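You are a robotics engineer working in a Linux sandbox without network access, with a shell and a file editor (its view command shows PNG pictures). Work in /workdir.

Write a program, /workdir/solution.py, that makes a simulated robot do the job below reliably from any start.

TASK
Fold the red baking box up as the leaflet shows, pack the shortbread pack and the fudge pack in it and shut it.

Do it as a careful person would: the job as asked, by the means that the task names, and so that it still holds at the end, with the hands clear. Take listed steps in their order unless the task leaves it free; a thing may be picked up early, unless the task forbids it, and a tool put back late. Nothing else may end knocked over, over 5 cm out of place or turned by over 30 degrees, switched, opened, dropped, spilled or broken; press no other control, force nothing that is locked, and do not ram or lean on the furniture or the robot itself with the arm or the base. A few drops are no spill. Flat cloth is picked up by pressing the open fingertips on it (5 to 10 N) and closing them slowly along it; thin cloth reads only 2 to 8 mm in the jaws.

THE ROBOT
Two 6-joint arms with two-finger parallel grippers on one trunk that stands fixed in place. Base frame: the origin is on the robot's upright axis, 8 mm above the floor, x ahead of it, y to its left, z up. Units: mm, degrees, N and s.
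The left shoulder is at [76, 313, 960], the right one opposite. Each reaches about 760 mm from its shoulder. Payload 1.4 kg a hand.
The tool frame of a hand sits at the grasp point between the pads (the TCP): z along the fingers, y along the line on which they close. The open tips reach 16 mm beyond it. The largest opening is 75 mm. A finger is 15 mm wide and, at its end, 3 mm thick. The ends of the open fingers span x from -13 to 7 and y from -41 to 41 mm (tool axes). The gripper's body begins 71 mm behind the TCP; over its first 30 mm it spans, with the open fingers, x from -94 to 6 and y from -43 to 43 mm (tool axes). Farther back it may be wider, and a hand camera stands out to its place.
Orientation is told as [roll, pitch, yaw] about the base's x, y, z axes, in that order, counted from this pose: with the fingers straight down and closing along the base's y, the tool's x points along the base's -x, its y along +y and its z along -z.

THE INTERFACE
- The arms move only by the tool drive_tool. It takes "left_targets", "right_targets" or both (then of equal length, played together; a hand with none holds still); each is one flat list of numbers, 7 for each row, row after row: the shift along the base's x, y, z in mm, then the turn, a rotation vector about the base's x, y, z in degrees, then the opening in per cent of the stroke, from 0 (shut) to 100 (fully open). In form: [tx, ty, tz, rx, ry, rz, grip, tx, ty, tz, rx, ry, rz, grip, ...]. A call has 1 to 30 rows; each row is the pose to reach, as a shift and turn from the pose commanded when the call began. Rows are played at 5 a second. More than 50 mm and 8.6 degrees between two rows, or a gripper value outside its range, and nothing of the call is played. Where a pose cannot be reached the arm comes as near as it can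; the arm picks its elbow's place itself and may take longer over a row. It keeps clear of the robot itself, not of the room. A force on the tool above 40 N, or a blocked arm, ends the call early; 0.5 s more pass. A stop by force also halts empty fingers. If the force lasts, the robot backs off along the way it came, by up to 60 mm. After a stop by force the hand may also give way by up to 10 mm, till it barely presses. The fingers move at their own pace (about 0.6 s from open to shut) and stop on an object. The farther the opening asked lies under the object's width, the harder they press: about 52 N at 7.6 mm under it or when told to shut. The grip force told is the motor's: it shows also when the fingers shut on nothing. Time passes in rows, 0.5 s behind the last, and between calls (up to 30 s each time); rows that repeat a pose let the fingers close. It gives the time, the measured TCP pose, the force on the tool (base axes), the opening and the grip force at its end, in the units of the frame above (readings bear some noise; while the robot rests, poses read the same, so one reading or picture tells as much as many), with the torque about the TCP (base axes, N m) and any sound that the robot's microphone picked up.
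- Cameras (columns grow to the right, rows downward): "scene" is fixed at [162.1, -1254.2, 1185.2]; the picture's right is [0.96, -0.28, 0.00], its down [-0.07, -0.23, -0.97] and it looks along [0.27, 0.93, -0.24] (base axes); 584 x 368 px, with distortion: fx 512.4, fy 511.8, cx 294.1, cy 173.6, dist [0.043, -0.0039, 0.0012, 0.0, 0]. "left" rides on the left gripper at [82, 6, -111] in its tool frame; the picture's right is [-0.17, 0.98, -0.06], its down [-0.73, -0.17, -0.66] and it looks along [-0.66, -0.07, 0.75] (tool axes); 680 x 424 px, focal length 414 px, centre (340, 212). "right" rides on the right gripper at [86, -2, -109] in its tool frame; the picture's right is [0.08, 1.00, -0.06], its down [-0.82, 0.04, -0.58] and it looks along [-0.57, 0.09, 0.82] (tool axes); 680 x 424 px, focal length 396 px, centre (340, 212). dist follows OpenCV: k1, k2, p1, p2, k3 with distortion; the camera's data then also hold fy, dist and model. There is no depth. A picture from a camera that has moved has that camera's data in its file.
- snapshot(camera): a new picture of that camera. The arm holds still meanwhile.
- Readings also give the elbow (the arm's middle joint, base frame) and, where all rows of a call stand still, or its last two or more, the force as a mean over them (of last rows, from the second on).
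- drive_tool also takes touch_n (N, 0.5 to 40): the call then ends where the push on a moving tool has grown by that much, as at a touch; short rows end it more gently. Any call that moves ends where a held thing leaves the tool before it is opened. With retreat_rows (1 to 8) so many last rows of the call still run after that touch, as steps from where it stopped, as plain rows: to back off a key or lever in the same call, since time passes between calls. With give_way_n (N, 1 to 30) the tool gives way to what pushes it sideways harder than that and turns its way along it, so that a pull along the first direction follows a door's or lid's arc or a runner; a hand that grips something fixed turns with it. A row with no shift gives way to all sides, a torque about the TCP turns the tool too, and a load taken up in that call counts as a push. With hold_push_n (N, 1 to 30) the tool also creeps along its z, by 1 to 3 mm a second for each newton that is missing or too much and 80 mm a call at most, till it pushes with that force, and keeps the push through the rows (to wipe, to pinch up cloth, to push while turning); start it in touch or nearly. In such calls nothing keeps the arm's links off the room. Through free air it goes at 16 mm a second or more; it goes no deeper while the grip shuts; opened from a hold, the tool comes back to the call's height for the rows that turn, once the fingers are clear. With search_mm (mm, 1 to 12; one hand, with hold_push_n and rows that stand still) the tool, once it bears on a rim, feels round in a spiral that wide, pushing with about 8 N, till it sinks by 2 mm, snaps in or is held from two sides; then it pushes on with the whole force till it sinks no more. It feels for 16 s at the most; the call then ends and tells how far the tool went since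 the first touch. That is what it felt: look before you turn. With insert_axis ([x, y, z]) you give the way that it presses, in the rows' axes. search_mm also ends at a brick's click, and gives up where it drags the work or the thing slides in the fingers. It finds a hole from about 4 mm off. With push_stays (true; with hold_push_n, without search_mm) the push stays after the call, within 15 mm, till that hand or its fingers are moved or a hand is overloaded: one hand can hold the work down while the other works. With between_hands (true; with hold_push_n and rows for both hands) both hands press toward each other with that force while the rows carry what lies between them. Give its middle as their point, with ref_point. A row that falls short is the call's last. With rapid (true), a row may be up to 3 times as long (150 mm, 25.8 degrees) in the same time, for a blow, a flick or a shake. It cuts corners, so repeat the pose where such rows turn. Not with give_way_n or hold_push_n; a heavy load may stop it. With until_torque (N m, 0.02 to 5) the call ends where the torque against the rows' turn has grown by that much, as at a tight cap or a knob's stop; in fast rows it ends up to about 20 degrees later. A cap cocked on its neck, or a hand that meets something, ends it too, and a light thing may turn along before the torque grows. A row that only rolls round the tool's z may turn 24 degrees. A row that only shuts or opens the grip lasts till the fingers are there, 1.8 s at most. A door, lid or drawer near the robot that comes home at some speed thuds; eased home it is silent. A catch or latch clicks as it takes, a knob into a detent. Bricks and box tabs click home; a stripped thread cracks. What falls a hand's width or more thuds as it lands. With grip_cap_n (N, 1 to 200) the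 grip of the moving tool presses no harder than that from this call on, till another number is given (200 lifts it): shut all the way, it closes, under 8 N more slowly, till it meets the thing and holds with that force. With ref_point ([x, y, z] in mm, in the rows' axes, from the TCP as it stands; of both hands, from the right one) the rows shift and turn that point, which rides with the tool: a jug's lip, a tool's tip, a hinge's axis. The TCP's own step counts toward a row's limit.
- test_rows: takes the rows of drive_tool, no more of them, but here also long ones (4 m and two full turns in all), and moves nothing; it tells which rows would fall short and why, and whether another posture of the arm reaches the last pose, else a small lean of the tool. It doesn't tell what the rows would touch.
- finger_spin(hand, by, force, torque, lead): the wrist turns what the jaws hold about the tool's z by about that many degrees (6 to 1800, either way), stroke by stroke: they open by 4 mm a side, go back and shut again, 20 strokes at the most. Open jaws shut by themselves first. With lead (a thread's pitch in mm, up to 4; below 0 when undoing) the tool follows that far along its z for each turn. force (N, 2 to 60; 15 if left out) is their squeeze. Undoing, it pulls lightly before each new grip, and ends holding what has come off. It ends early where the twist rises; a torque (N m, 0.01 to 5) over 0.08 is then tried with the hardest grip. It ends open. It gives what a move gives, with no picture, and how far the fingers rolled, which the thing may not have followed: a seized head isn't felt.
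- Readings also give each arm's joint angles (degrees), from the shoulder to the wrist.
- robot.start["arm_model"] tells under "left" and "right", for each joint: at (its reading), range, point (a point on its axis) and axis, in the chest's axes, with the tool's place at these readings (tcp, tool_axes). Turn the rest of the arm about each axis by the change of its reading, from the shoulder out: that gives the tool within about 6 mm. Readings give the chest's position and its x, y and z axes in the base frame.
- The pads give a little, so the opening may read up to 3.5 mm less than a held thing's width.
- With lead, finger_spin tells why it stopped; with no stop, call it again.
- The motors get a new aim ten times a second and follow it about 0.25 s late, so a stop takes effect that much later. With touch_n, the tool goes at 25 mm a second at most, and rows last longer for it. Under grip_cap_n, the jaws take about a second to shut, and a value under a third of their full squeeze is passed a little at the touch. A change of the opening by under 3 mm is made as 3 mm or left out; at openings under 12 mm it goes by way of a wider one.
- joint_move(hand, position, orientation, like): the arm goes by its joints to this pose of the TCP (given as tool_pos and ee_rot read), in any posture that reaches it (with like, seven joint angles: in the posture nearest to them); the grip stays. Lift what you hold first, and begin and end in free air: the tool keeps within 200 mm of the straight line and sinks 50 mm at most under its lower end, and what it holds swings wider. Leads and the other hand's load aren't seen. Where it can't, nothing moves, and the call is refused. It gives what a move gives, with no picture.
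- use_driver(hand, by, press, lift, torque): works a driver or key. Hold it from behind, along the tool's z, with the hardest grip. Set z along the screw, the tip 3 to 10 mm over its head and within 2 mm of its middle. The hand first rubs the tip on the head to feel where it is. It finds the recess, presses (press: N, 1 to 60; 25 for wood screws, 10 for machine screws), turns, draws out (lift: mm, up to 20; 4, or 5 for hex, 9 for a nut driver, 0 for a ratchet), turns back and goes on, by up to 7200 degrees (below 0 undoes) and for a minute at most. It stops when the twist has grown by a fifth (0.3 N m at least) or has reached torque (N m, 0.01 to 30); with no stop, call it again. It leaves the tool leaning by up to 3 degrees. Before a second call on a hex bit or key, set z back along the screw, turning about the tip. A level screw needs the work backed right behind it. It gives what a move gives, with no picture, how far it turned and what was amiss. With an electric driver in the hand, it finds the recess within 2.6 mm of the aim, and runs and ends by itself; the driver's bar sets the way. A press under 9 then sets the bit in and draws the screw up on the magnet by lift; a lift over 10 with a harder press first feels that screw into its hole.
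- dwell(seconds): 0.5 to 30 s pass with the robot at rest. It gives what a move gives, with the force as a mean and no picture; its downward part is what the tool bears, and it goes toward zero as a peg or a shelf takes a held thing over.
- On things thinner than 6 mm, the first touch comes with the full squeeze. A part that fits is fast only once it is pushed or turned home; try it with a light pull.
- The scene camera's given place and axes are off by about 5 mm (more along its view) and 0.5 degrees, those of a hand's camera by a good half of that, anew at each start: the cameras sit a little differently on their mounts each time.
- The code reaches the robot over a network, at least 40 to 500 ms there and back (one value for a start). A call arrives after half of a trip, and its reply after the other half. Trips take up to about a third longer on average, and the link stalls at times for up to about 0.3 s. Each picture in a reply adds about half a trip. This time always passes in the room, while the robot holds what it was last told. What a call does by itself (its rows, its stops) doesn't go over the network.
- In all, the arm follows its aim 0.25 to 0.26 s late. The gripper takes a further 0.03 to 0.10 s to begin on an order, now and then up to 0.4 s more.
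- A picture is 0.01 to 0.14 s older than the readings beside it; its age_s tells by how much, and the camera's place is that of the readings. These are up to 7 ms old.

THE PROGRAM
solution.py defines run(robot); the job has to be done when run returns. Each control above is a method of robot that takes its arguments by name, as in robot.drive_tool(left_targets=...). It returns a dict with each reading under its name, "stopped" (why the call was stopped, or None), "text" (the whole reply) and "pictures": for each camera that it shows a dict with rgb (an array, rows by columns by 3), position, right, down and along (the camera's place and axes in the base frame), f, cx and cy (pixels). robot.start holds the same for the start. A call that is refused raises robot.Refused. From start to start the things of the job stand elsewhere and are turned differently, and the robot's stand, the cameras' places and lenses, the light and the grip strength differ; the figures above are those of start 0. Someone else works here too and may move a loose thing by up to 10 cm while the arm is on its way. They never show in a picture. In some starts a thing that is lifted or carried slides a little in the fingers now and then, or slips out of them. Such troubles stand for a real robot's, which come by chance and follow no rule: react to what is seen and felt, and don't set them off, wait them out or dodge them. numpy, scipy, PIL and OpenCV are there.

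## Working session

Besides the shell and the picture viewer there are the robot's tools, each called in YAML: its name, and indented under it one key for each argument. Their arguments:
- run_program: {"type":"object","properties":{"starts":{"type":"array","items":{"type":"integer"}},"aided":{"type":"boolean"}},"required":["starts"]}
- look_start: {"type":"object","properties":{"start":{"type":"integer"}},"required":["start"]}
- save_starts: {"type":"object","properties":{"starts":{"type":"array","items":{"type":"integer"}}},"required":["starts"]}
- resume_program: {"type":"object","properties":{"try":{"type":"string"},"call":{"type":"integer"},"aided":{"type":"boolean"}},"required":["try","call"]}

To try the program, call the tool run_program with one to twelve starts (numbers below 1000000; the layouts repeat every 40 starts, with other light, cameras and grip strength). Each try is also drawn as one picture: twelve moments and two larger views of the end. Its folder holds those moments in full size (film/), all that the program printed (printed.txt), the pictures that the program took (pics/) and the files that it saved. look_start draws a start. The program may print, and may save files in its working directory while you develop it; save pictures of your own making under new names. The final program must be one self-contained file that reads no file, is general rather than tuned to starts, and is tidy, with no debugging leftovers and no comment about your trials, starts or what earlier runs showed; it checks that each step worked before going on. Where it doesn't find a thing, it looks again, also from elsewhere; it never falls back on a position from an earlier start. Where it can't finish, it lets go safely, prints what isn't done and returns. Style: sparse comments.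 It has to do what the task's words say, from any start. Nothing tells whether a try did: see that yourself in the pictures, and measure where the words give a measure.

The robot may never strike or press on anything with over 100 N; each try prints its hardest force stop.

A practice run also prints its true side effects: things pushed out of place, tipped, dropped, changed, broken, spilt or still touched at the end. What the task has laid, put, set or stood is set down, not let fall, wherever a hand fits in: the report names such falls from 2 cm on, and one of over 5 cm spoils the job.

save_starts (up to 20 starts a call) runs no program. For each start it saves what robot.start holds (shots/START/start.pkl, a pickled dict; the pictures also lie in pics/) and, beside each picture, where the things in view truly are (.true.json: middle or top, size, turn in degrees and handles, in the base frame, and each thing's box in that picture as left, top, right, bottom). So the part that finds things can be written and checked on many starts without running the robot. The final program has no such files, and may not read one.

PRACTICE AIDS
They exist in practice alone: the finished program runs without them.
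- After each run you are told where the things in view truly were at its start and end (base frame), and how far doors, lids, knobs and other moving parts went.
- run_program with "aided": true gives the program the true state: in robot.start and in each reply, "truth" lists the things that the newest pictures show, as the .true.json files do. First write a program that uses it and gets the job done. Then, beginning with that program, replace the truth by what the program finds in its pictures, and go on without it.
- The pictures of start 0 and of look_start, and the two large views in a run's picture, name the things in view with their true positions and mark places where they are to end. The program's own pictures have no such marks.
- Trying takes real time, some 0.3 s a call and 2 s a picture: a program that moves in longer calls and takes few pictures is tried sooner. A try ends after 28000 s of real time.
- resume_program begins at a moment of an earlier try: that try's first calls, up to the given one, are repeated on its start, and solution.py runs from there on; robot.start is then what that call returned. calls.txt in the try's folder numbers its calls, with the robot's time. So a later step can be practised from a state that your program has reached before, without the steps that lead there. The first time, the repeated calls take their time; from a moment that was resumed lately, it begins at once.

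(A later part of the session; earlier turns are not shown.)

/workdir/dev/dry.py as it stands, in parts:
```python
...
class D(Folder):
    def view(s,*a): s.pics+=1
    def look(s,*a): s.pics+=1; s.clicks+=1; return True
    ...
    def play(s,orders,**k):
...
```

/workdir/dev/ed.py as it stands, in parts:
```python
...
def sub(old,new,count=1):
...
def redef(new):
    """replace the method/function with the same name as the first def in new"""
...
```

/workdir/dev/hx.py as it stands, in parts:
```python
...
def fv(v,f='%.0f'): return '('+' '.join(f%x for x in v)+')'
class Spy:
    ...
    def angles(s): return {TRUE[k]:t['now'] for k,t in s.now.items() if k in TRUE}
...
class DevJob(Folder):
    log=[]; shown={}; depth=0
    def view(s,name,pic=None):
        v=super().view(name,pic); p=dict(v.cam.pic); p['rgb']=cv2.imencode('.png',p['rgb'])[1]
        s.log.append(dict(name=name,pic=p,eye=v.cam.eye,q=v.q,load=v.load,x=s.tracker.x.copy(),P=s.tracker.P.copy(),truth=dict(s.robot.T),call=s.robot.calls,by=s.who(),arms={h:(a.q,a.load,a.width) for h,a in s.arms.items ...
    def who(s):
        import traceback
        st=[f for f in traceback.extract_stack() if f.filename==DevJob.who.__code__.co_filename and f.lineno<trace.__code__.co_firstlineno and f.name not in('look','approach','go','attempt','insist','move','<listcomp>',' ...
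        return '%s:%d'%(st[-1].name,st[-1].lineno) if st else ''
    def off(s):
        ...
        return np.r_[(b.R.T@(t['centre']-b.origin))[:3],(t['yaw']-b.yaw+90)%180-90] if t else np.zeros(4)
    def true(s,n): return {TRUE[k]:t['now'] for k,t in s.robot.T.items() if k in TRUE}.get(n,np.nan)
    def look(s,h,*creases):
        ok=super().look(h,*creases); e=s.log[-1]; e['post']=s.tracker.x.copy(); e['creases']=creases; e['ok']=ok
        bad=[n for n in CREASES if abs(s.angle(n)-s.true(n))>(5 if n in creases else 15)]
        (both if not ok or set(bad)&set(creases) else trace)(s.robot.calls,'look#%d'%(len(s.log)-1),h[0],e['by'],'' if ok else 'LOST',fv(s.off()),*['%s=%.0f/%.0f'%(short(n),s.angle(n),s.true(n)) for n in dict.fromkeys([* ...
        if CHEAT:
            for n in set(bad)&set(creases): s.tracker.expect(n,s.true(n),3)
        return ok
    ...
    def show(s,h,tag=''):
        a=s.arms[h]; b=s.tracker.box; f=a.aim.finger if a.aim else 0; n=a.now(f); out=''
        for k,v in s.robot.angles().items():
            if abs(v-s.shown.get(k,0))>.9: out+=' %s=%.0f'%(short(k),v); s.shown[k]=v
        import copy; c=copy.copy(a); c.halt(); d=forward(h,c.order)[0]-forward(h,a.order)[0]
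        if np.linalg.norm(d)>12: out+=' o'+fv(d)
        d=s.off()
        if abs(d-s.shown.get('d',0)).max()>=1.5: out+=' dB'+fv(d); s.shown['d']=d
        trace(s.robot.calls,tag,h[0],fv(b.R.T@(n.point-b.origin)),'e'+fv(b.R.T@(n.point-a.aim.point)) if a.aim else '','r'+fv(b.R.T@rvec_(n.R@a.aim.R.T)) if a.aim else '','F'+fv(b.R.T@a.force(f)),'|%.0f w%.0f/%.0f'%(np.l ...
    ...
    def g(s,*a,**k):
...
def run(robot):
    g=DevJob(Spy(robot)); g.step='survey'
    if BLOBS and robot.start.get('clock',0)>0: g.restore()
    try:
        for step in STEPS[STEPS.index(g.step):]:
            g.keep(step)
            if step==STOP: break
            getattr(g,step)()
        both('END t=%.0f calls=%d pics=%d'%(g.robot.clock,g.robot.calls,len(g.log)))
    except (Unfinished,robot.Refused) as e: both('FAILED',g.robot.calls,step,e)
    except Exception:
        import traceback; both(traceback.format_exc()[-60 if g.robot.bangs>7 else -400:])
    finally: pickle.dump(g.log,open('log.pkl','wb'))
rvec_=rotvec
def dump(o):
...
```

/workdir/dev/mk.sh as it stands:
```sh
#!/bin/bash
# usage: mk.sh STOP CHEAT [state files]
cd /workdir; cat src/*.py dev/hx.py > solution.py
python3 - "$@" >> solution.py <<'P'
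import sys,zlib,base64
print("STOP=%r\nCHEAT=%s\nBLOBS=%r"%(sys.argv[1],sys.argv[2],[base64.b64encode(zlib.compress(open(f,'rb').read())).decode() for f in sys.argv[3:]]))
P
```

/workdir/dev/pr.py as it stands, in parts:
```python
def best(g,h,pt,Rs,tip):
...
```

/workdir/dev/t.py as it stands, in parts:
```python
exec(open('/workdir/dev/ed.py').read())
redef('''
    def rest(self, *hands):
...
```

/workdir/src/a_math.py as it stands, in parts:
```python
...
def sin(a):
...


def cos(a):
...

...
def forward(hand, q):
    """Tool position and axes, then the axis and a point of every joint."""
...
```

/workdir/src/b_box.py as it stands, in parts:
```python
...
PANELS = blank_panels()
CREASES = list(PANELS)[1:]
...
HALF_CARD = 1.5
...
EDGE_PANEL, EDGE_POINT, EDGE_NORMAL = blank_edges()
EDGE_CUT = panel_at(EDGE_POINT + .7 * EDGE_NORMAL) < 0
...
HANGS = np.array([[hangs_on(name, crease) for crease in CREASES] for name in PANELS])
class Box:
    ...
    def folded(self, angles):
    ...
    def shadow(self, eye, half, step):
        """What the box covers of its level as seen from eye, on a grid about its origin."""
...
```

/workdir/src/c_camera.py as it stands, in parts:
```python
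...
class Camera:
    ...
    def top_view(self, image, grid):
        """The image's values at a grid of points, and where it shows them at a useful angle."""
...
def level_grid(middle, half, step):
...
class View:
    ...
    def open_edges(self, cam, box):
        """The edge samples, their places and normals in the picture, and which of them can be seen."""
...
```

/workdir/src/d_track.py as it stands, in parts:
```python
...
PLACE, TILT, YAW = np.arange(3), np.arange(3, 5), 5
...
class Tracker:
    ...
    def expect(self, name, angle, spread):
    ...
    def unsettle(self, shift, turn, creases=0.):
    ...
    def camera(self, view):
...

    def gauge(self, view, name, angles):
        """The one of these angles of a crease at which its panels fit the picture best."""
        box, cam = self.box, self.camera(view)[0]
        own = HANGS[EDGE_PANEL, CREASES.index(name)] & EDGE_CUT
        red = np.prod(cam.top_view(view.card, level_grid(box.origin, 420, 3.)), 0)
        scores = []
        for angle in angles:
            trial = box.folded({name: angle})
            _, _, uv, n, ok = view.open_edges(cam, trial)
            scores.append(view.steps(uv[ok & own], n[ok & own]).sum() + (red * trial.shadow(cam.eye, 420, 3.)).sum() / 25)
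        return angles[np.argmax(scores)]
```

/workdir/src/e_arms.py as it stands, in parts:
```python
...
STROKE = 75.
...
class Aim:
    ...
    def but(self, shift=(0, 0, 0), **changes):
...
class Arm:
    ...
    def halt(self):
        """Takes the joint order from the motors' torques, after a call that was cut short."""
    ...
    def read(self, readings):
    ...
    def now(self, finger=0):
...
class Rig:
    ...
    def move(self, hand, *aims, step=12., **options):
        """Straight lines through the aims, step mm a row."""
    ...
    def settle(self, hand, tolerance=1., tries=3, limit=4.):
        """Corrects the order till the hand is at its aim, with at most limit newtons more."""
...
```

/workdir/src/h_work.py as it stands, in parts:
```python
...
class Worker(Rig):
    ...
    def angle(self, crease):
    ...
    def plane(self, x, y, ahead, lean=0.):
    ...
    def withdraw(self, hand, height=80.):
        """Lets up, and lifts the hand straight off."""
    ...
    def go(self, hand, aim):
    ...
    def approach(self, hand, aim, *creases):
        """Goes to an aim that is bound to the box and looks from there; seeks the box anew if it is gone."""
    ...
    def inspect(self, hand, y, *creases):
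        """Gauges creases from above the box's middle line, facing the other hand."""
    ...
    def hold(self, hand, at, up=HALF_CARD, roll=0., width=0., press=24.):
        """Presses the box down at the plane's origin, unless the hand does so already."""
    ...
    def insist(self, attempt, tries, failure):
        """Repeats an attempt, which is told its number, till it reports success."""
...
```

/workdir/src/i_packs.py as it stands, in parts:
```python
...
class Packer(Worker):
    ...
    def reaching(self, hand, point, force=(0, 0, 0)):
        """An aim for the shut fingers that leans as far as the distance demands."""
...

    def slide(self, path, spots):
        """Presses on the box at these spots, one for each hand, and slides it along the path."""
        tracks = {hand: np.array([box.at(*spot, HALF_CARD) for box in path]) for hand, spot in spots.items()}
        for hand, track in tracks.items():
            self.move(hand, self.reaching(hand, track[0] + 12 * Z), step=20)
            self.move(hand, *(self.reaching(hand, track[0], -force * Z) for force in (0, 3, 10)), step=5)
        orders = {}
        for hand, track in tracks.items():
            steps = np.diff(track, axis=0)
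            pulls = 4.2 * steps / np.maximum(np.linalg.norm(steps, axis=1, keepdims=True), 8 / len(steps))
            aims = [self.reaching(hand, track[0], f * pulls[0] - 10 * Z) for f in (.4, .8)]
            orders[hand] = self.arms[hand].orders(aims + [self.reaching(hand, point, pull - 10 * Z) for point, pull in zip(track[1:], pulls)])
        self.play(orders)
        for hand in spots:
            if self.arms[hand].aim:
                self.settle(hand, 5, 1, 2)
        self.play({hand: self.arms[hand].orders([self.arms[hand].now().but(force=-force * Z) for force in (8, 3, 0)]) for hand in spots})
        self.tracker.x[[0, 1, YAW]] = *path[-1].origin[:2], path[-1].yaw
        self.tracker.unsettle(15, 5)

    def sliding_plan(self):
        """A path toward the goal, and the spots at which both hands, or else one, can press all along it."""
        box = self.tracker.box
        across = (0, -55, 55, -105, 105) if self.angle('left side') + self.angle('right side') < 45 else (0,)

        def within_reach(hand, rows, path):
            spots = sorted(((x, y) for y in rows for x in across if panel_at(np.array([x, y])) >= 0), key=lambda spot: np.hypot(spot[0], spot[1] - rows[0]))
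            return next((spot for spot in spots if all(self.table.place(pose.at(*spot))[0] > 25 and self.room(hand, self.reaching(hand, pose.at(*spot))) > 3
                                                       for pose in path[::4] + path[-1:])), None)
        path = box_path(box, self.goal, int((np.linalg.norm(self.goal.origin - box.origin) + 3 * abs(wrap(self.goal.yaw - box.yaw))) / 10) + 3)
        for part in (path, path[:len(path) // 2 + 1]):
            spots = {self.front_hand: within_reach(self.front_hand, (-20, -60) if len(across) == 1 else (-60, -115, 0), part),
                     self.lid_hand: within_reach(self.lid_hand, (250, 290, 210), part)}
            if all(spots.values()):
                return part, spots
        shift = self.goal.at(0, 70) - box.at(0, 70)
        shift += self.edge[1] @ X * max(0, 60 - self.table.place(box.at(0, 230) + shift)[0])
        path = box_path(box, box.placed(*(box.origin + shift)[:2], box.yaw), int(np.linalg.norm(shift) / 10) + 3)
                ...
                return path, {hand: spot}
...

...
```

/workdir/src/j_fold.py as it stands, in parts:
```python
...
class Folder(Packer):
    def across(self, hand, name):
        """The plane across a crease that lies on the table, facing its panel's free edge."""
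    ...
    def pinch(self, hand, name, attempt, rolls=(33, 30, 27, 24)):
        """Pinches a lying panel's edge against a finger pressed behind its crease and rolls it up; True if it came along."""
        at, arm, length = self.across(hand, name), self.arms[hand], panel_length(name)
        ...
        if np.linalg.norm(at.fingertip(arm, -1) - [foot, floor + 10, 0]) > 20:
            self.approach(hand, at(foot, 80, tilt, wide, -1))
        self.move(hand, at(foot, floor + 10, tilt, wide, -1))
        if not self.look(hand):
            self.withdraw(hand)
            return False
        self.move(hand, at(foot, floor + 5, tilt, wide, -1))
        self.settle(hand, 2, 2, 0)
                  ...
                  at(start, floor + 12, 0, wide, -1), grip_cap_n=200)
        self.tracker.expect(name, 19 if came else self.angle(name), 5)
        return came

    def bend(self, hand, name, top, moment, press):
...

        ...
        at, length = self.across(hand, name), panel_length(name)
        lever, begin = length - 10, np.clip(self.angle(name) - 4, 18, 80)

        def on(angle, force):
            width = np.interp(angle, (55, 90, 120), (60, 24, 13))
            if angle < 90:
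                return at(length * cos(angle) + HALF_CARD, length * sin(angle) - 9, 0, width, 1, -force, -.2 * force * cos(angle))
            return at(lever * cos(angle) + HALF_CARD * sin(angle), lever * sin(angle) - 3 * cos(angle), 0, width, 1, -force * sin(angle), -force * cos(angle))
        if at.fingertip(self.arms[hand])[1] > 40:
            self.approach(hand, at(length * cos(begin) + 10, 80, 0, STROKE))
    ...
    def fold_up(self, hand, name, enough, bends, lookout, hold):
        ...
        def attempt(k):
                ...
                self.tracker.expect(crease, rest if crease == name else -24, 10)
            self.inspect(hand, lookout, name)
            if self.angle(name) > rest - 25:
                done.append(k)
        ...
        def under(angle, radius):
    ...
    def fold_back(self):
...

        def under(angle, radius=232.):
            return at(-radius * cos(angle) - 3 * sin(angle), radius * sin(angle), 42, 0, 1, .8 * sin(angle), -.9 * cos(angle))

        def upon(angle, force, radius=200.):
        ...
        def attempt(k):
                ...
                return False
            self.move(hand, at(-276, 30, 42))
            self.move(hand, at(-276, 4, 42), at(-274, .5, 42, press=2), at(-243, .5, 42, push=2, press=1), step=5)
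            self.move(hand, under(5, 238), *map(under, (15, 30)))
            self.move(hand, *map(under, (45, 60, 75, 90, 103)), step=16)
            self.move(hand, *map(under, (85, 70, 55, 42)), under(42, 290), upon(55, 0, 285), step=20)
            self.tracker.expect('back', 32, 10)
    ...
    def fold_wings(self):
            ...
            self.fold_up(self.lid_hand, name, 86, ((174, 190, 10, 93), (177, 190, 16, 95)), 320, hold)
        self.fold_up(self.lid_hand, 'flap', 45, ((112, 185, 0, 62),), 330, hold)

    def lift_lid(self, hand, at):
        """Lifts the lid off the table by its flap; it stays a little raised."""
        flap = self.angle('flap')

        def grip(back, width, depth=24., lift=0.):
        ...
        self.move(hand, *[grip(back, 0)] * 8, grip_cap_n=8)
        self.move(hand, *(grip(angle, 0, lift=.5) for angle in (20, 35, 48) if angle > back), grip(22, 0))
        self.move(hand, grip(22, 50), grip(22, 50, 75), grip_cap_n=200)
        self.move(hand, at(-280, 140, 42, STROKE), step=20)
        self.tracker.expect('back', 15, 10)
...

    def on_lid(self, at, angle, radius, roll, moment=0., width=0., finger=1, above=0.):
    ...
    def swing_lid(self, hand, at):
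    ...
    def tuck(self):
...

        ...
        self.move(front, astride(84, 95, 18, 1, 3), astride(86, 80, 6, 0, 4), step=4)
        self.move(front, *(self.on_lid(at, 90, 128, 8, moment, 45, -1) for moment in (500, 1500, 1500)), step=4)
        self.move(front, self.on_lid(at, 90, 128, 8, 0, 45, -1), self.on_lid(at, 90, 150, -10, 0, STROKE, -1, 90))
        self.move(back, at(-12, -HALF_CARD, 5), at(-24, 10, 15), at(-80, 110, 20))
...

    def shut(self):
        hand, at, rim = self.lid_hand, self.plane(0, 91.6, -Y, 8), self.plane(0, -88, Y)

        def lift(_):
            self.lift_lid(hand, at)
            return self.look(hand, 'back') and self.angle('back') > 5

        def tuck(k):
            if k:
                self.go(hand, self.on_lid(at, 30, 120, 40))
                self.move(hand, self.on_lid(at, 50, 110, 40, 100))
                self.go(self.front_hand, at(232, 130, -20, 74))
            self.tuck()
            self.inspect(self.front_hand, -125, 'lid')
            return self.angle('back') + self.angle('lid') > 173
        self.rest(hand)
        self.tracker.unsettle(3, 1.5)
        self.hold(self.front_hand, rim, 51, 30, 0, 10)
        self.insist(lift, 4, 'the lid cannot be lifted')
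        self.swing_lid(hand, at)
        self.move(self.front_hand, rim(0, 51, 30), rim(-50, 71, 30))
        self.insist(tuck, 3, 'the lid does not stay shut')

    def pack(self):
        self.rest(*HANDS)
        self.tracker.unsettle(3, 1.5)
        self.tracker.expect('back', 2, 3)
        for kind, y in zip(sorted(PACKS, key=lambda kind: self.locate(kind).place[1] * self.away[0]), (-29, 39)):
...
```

```bash
cd /workdir; cat > /tmp/e.py <<'E'
exec(open('/workdir/dev/ed.py').read())
sub("""        if not self.look(hand):
            self.withdraw(hand)
            return False
        self.move(hand, at(foot, floor + 5""","""        if not self.look(hand, name):
            self.withdraw(hand)
            return False
        if self.angle(name) > 16:
            return True
        self.move(hand, at(foot, floor + 5""")
sub("self.approach(hand, at(foot, 80, tilt, wide, -1))","self.approach(hand, at(foot, 80, tilt, wide, -1), *[name] * (attempt > 0))")
sub("rolls it up; True if it came along.","rolls it up; True if it is lifted.")
sub("""        lever, begin = length - 10, np.clip(self.angle(name) - 4, 18, 80)

        def on(angle, force):
            width = np.interp(angle, (55, 90, 120), (60, 24, 13))
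            if angle < 90:
                return at(length * cos(angle) + HALF_CARD, length""","""        lever, begin = length - 10, np.clip(self.angle(name) - 4, 18, 80)

        def on(angle, force):
            width = np.interp(angle, (55, 90, 120), (60, 24, 13))
            # Pushed at a wing, the box swivels a little under the other hand.
            swivel = 2.5 * max(force * sin(angle) - 2.2, 0) * ('wing' in name)
            if angle < 90:
                return at(length * cos(angle) + HALF_CARD - swivel, length""")
sub("""            return at(lever * cos(angle) + HALF_CARD * sin(angle), lever * sin(angle) - 3 * cos(angle), 0, width, 1, -force * sin(angle), -force * cos(angle))""",
"""            return at(lever * cos(angle) + HALF_CARD * sin(angle) - swivel, lever * sin(angle) - 3 * cos(angle), 0, width, 1,
                      -force * sin(angle), -force * cos(angle))""")
sub("""            self.inspect(hand, lookout, name)
            if self.angle(name) > rest - 25""","""            if lookout:
                self.inspect(hand, lookout, name)
            else:
                self.approach(hand, self.across(hand, name)(24, 80, 0, 60), name)
            if self.angle(name) > rest - 25""")
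sub("((112, 185, 0, 62),), 330, hold)","((112, 185, 0, 60),), None, hold)")
redef('''
    def gauge(self, view, name, angles):
        """The one of these angles of a crease at which its panels fit the picture best."""
        box, cam = self.box, self.camera(view)[0]
        own = HANGS[EDGE_PANEL, CREASES.index(name)] & EDGE_CUT
        red = np.prod(cam.top_view(view.card, level_grid(box.origin, 420, 3.)), 0)

        def score(folds):
            trial = box.folded(folds)
            _, _, uv, n, ok = view.open_edges(cam, trial)
            return view.steps(uv[ok & own], n[ok & own]).sum() + (red * trial.shadow(cam.eye, 420, 3.)).sum() / 25
        splayed = {ear: 0 for ear in CREASES if PANELS[ear][0] == name and box.angle[ear] < -10}
        return max(({**ears, name: angle} for angle in angles for ears in [{}] + [splayed] * bool(splayed)), key=score)[name]
''')
redef('''
    def slide(self, path, spots):
        """Presses on the box at these spots, one for each hand, and slides it along the path; the hand that goes less far presses less."""
        tracks = {hand: np.array([box.at(*spot, HALF_CARD) for box in path]) for hand, spot in spots.items()}
        ways = {hand: np.linalg.norm(track[-1] - track[0]) + 1 for hand, track in tracks.items()}
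        presses = {hand: max(3., 14 * way / max(ways.values())) for hand, way in ways.items()}
        for hand, track in tracks.items():
            self.move(hand, self.reaching(hand, track[0] + 12 * Z), step=20)
            self.move(hand, *(self.reaching(hand, track[0], -force * Z) for force in (0, 3, presses[hand])), step=5)
        orders = {}
        for hand, track in tracks.items():
            steps = np.diff(track, axis=0)
            pulls = steps / np.maximum(np.linalg.norm(steps, axis=1, keepdims=True), 12 / len(steps))
            stages = [(track[0], .4 * pulls[0]), (track[0], .8 * pulls[0]), *zip(track[1:], pulls)]
            orders[hand] = self.arms[hand].orders([self.reaching(hand, point + 7 * pull, presses[hand] * (.44 * pull - Z)) for point, pull in stages])
        self.play(orders)
        for hand in spots:
            if self.arms[hand].aim:
                self.settle(hand, 8, 1, 2)
        self.play({hand: self.arms[hand].orders([self.arms[hand].now().but(force=-share * press * Z) for share in (1, 1, .4, 0)])
                   for hand, press in presses.items()})
        self.tracker.x[[0, 1, YAW]] = *path[-1].origin[:2], path[-1].yaw
        self.tracker.unsettle(15, 5)
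''')
sub("shift += self.edge[1] @ X * max","shift += self.table.R @ X * max")
sub("""            self.move(hand, at(-276, 30, 42))
            self.move(hand, at(-276, 4, 42), at(-274, .5, 42, press=2), at(-243, .5, 42, push=2, press=1), step=5)
            self.move(hand, under(5, 238), *map(under, (15, 30)))
            self.move(hand, *map(under, (45, 60, 75, 90, 103)), step=16)
            self.move(hand, *map(under, (85, 70, 55, 42)), under(42, 290), upon(55, 0, 285), step=20)""",
"""            self.move(hand, at(-276, 30, 42))
            self.move(hand, at(-276, 4, 42), at(-274, .5, 42, press=2), at(-243, .5, 42, push=2, press=1), step=5)
            self.move(hand, under(5, 6), *map(under, (15, 30)))
            self.move(hand, *map(under, (45, 60, 75, 90, 103)), step=16)
            self.move(hand, *map(under, (85, 70, 55, 42)), under(42, 60), upon(55, 0, 285), step=20)""")
sub("""        def under(angle, radius=232.):
            return at(""","""        def under(angle, beyond=0.):
            radius = 215 + 20 * cos(self.angle('flap') + 10) + beyond
            return at(""")
sub("for angle in (20, 35, 48) if angle > back), grip(22, 0))","for angle in (20, 35, 50, 64, 45) if angle > back), grip(26, 0))")
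sub("self.move(hand, grip(22, 50), grip(22, 50, 75), grip_cap_n=200)\n        self.move(hand, at(-280, 140, 42, STROKE), step=20)","self.move(hand, grip(26, 50), grip(26, 50, 65), grip_cap_n=200)")
sub("""        self.move(front, *(self.on_lid(at, 90, 128, 8, moment, 45, -1) for moment in (500, 1500, 1500)), step=4)
""","""        self.move(front, self.on_lid(at, 90, 128, 8, 350, 45, -1), step=4)
        self.settle(front, 2, 3, 10)
""")
redef('''
    def shut(self):
        hand, at, rim = self.lid_hand, self.plane(0, 91.6, -Y, 8), self.plane(0, -88, Y)

        def swing(_):
            self.hold(self.front_hand, rim, 51, 30, 0, 10)
            if self.angle('back') < 6:
                self.lift_lid(hand, at)
            self.approach(hand, at(-280, 140, 42, STROKE), 'back')
            if self.angle('back') < 6:
                return False
            self.swing_lid(hand, at)
            self.move(self.front_hand, rim(0, 51, 30), rim(-50, 71, 30))
            return True

        def tuck(k):
            if k:
                self.go(hand, self.on_lid(at, 30, 120, 40))
                self.move(hand, self.on_lid(at, 50, 110, 40, 100))
                self.go(self.front_hand, at(232, 130, -20, 74))
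            self.tuck()
            self.inspect(self.front_hand, -125, 'lid')
            return self.angle('back') + self.angle('lid') > 170
        self.rest(hand)
        self.insist(swing, 5, 'the lid cannot be lifted')
        self.insist(tuck, 3, 'the lid does not stay shut')
''')
sub("""    def true(s,n): return""","""    def fresh(s,n): return s.robot.angles().get(n,np.nan)
    def true(s,n): return""")
sub("if abs(s.angle(n)-s.true(n))>(5","if abs(s.angle(n)-s.fresh(n))>(5")
sub("""        import copy; c=copy.copy(a); c.halt(); d=forward(h,c.order)[0]-forward(h,a.order)[0]
        if np.linalg.norm(d)>12: out+=' o'+fv(d)
""","""        s.wr.append((h,a.q,a.order,a.wrench))
""")
sub("log=[]; shown={}; depth=0","log=[]; wr=[]; shown={}; depth=0")
sub("finally: pickle.dump(g.log,open('log.pkl','wb'))","finally: pickle.dump(g.log,open('log.pkl','wb')); pickle.dump(g.wr,open('wr.pkl','wb'))")
E
python3 /tmp/e.py; cat dev/dry.py | head -60; grep -o "o([-0-9 ]*)" runs/072_start43/trace.txt | wc -l; wc -l runs/072_start43/trace.txt; grep "hold:" runs/072_start43/trace.txt | grep -- "-2[0-9]) |" | head -8
```

```text
exec(open('/workdir/dev/env.py').read())
import traceback,collections
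from multiprocessing import Pool
E=pickle.load(open('/workdir/dev/edges.pkl','rb'))
TI=Table.__init__
class M:
    class Refused(Exception): pass
    def __init__(m,st): m.start=st; m.cur=dict(st,stopped=None); m.n=m.rows=0
    def drive_tool(m,**k):
        m.n+=1
        for h in HANDS:
            if h+'_targets' in k:
                p0=np.array(m.cur[h+'_tool_pos']); R0=from_rpy(m.cur[h+'_ee_rot']); rows=np.reshape(k[h+'_targets'],(-1,7)); m.rows+=len(rows); last=np.zeros(7)
                for r in rows:
                    assert np.linalg.norm(r[:3]-last[:3])<50 and np.linalg.norm(rotvec(rot(r[3:6])@rot(last[3:6]).T))<8.6; last=r
                m.cur[h+'_tool_pos']=p0+r[:3]; m.cur[h+'_ee_rot']=to_rpy(rot(r[3:6])@R0); m.cur[h+"_width"]=r[6]*.75; m.cur[h+'_grasp_force']=8*(k.get('grip_cap_n') in (10,13))
        return {k:v for k,v in m.cur.items() if k.startswith(('left_','right_')) or k=='stopped'}
on=Arm.now; oo=Arm.orders
Arm.now=lambda arm,finger=0: Aim(arm.aim.tip+arm.aim.R[:,1]*finger*arm.aim.width/2,arm.aim.R,arm.aim.width,finger) if arm.aim else on(arm,finger)
def orders(arm,aims): arm.path=aims; return oo(arm,aims)
Arm.orders=orders; Tracker.follow=lambda *a:1
class D(Folder):
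    def view(s,*a): s.pics+=1
    def look(s,*a): s.pics+=1; s.clicks+=1; return True
    def spot(s,kind,*a): s.packs[kind]=s.tp[kind]; return True
    def holds_pack(s,h): return abs(s.arms[h].grip-22)<.01
    def pick(s,kind): s.kind=kind; r=super().pick(kind); s.notes.append('%s%s'%(kind[0],r and (r[0][0],*r[1][1:]))); s.form=r and r[1]; return r
    def draw_near(s,p):
        super().draw_near(p); h=min(HANDS,key=lambda hand: np.linalg.norm(p.place-shoulder(hand))); s.tp[s.kind]=Pack(p.place+55*unit((shoulder(h)+[360,120*SIDE[h],0]-p.place)*[1,1,0]),p.yaw); s.notes.append('draw')
    def set_down(s,h,aim): super().set_down(h,aim); b=unit(-aim.R[:,0]*[1,1,0]); s.tp[s.kind]=Pack(np.r_[(aim.point-b*s.form[3])[:2],s.level+20],atan2(b[1],b[0])); s.notes.append('>'+fv(aim.point[:2])*int(s.angle('front')<45))
    def slide(s,path,spots): super().slide(path,spots); s.notes.append('slide%s'%list(spots.values()))
    def play(s,orders,**k):
        f=[x for x in traceback.extract_stack() if '/src/' in x.filename and x.name not in('move','travel','go','approach','withdraw','settle')][-1]; tag='%s:%d'%(f.name,f.lineno)
        b=s.tracker.box; big=RADII>10.5; n=len(next(iter(orders.values())))
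        for i in sorted({*range(0,n,2),n-1}):
            A={h:s.arms[h].path[i] if h in orders else s.arms[h].now() for h in HANDS}; B={h:hand_balls(h,A[h]) for h in HANDS}
            for h in orders:
                q,mg=s.tracker.joints_for(h,A[h].tip,A[h].R); o=orders[h][i][0]; j=np.minimum(q-LOW,HIGH-q).argmin()+1
                d={'trunk':(gap_to_trunk(hand_balls(h,(lambda p,R,*_:Aim(p+R@TIP,R,A[h].width))(*forward(h,o)))),52),'hand':(gap_between(*B.values()),45),'table':((B[h][:,2]-RADII)[big].min()-s.level,8),'j%d'%j:(mg,3),'leaf':(gap_to_block(B[h],s.L['centre'],spin(2,s.L['yaw']),np.array(s.L['size'])/2),10),'order':(np.minimum(o-LOW,HIGH-o).min(),0)}
                for kk,(v,lim) in d.items():
                    if v<lim: s.bad[tag+' '+kk]=min(s.bad.get(tag+' '+kk,99),v)
        return super().play(orders,**k)
def one(a):
    s,edge,steps=a; st,T=shot(s); g=D(M(st)); g.pics=0; g.L=T.get('leaflet',dict(centre=[2000,0,0],yaw=0,size=[1,1,1])); g.notes=[]; g.bad={}; o,yaw=truepose(T); g.tracker.x[PLACE]=o; g.tracker.x[YAW]=yaw
    g.tp={k:Pack(np.r_[T[k+' pack']['centre'][:2],o[2]+18.5],T[k+' pack']['yaw']) for k in PACKS}
    G=globals(); G['find_blank']=lambda *a:True; Table.find_edge=lambda *a:edge or E[s]; Table.looks_bare=lambda *a:True; Table.__init__=lambda t,tr,v:TI(t,tr,[]); G['mount_error']=lambda *a:(np.zeros(3),0)
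    try:
        for st_ in steps:
            if st_=='skip':
                for n in CREASES: g.tracker.expect(n,0 if n in('back','lid') else 90,1)
            elif st_=='jump': g.tracker.x[[0,1,YAW]]=*g.goal.origin[:2],g.goal.yaw; g.bad={}
            else: getattr(g,st_)()
    except Unfinished as e: g.notes.append('FAILED %s'%e)
    return g.notes,g.bad,(g.robot.n,g.robot.rows,g.pics)
if __name__=='__main__':
    if sys.argv[1]=='fold': J=[(s,e,['survey','jump']+[x for x in STEPS[2:] if x!='pack']) for s in(11,) for e in eval(sys.argv[2])]; N=['%d/%d'%j[1] for j in J]
    else: J=[(s,None,['survey','arrange','skip','pack']) for s in eval(sys.argv[2])]; N=[j[0] for j in J]
    W=collections.defaultdict(list)
    for n,(notes,bad,c) in zip(N,Pool(2).map(one,J,1)):
        print(n,' '.join(notes).replace("'",'').replace(', ',',') or c)
306
596 runs/072_start43/trace.txt
113 hold:1009 r (16 72 4) e(1 -0 2) r(-1 -0 0) F(0 -0 -26) |23 w0/41  o(19 4 4)
204 hold:1009 l (14 -19 3) e(-1 1 1) r(1 -0 0) F(0 0 -20) |20 w0/37 
232 hold:1009 r (16 45 2) e(1 3 0) r(1 -0 -0) F(0 -0 -24) |27 w0/38  LBE=89 o(18 1 1)
295 hold:1009 l (14 -17 3) e(-1 3 2) r(1 -0 -0) F(0 -0 -26) |24 w0/38 
332 hold:1009 l (2 82 2) e(2 2 -1) r(0 -0 -0) F(0 -1 -24) |24 w70/0  o(6 -12 3)
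```

```bash
cd /workdir; cat > /tmp/e.py <<'E'
exec(open('/workdir/dev/ed.py').read())
sub("""        self.tracker.expect(name, 19 if came else self.angle(name), 5)
""","""        self.tracker.expect(name, self.angle(name) + 19 * came, 5)
        if arm.halted:
            self.withdraw(hand)
""")
E
python3 /tmp/e.py; export OMP_NUM_THREADS=1; python3 dev/dry.py fold "[(150,0),(340,0)]"; dev/mk.sh none 0
```

```text
150/0 (229, 1963, 48)
340/0 (229, 1958, 48)
pinch:27 leaf 150/0:7 340/0:-13 
pinch:28 leaf 150/0:7 340/0:-13 
pinch:28 hand 150/0:44 340/0:44 
pinch:34 hand 150/0:43 340/0:43 
pinch:34 leaf 150/0:7 340/0:-13 
pinch:36 hand 150/0:42 340/0:42 
pinch:36 leaf 150/0:7 340/0:-13 
pinch:40 hand 150/0:42 340/0:42 
pinch:40 leaf 150/0:7 340/0:-13 
pinch:48 hand 150/0:42 340/0:42 
pinch:51 hand 150/0:42 340/0:42 
pinch:51 leaf 150/0:10 340/0:-10 
bend:77 hand 150/0:43 340/0:43 
bend:77 leaf 150/0:9 340/0:-11 
bend:79 hand 150/0:43 340/0:43 
turn_ear:138 leaf 150/0:-4 340/0:-24 
turn_ear:139 leaf 150/0:-10 340/0:-30 
turn_ear:142 hand 150/0:41 340/0:41 
turn_ear:143 hand 150/0:39 340/0:39 
turn_ear:144 hand 150/0:39 340/0:39 
turn_ear:139 trunk 150/0:51 
seat:202 hand 150/0:42 340/0:42 
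seat:203 hand 150/0:42 340/0:42 
lift_lid:281 j4 150/0:-0 340/0:-2 
lift_lid:281 order 150/0:-1 340/0:-3 
tuck:314 hand 150/0:29 340/0:29 
tuck:315 hand 150/0:34 340/0:34 
pinch:48 leaf 340/0:-9 
bend:79 leaf 340/0:-5 
turn_ear:141 leaf 340/0:9 
turn_ear:137 leaf 340/0:5 
```

```bash
cd /workdir; cat > /tmp/e.py <<'E'
exec(open('/workdir/dev/ed.py').read())
sub("    def lift_lid(self, hand, at):","    def lift_lid(self, hand):")
sub("        flap = self.angle('flap')\n","        flap, at = self.angle('flap'), self.plane(0, 91.6, -Y, 18)\n")
sub("self.lift_lid(hand, at)","self.lift_lid(hand)")
E
python3 /tmp/e.py; export OMP_NUM_THREADS=1; python3 dev/dry.py fold "[(150,0),(340,0)]" | grep -v "leaf\|hand"; dev/mk.sh none 0
```

```text
150/0 (229, 1967, 48)
340/0 (229, 1962, 48)
turn_ear:139 trunk 150/0:51 
```

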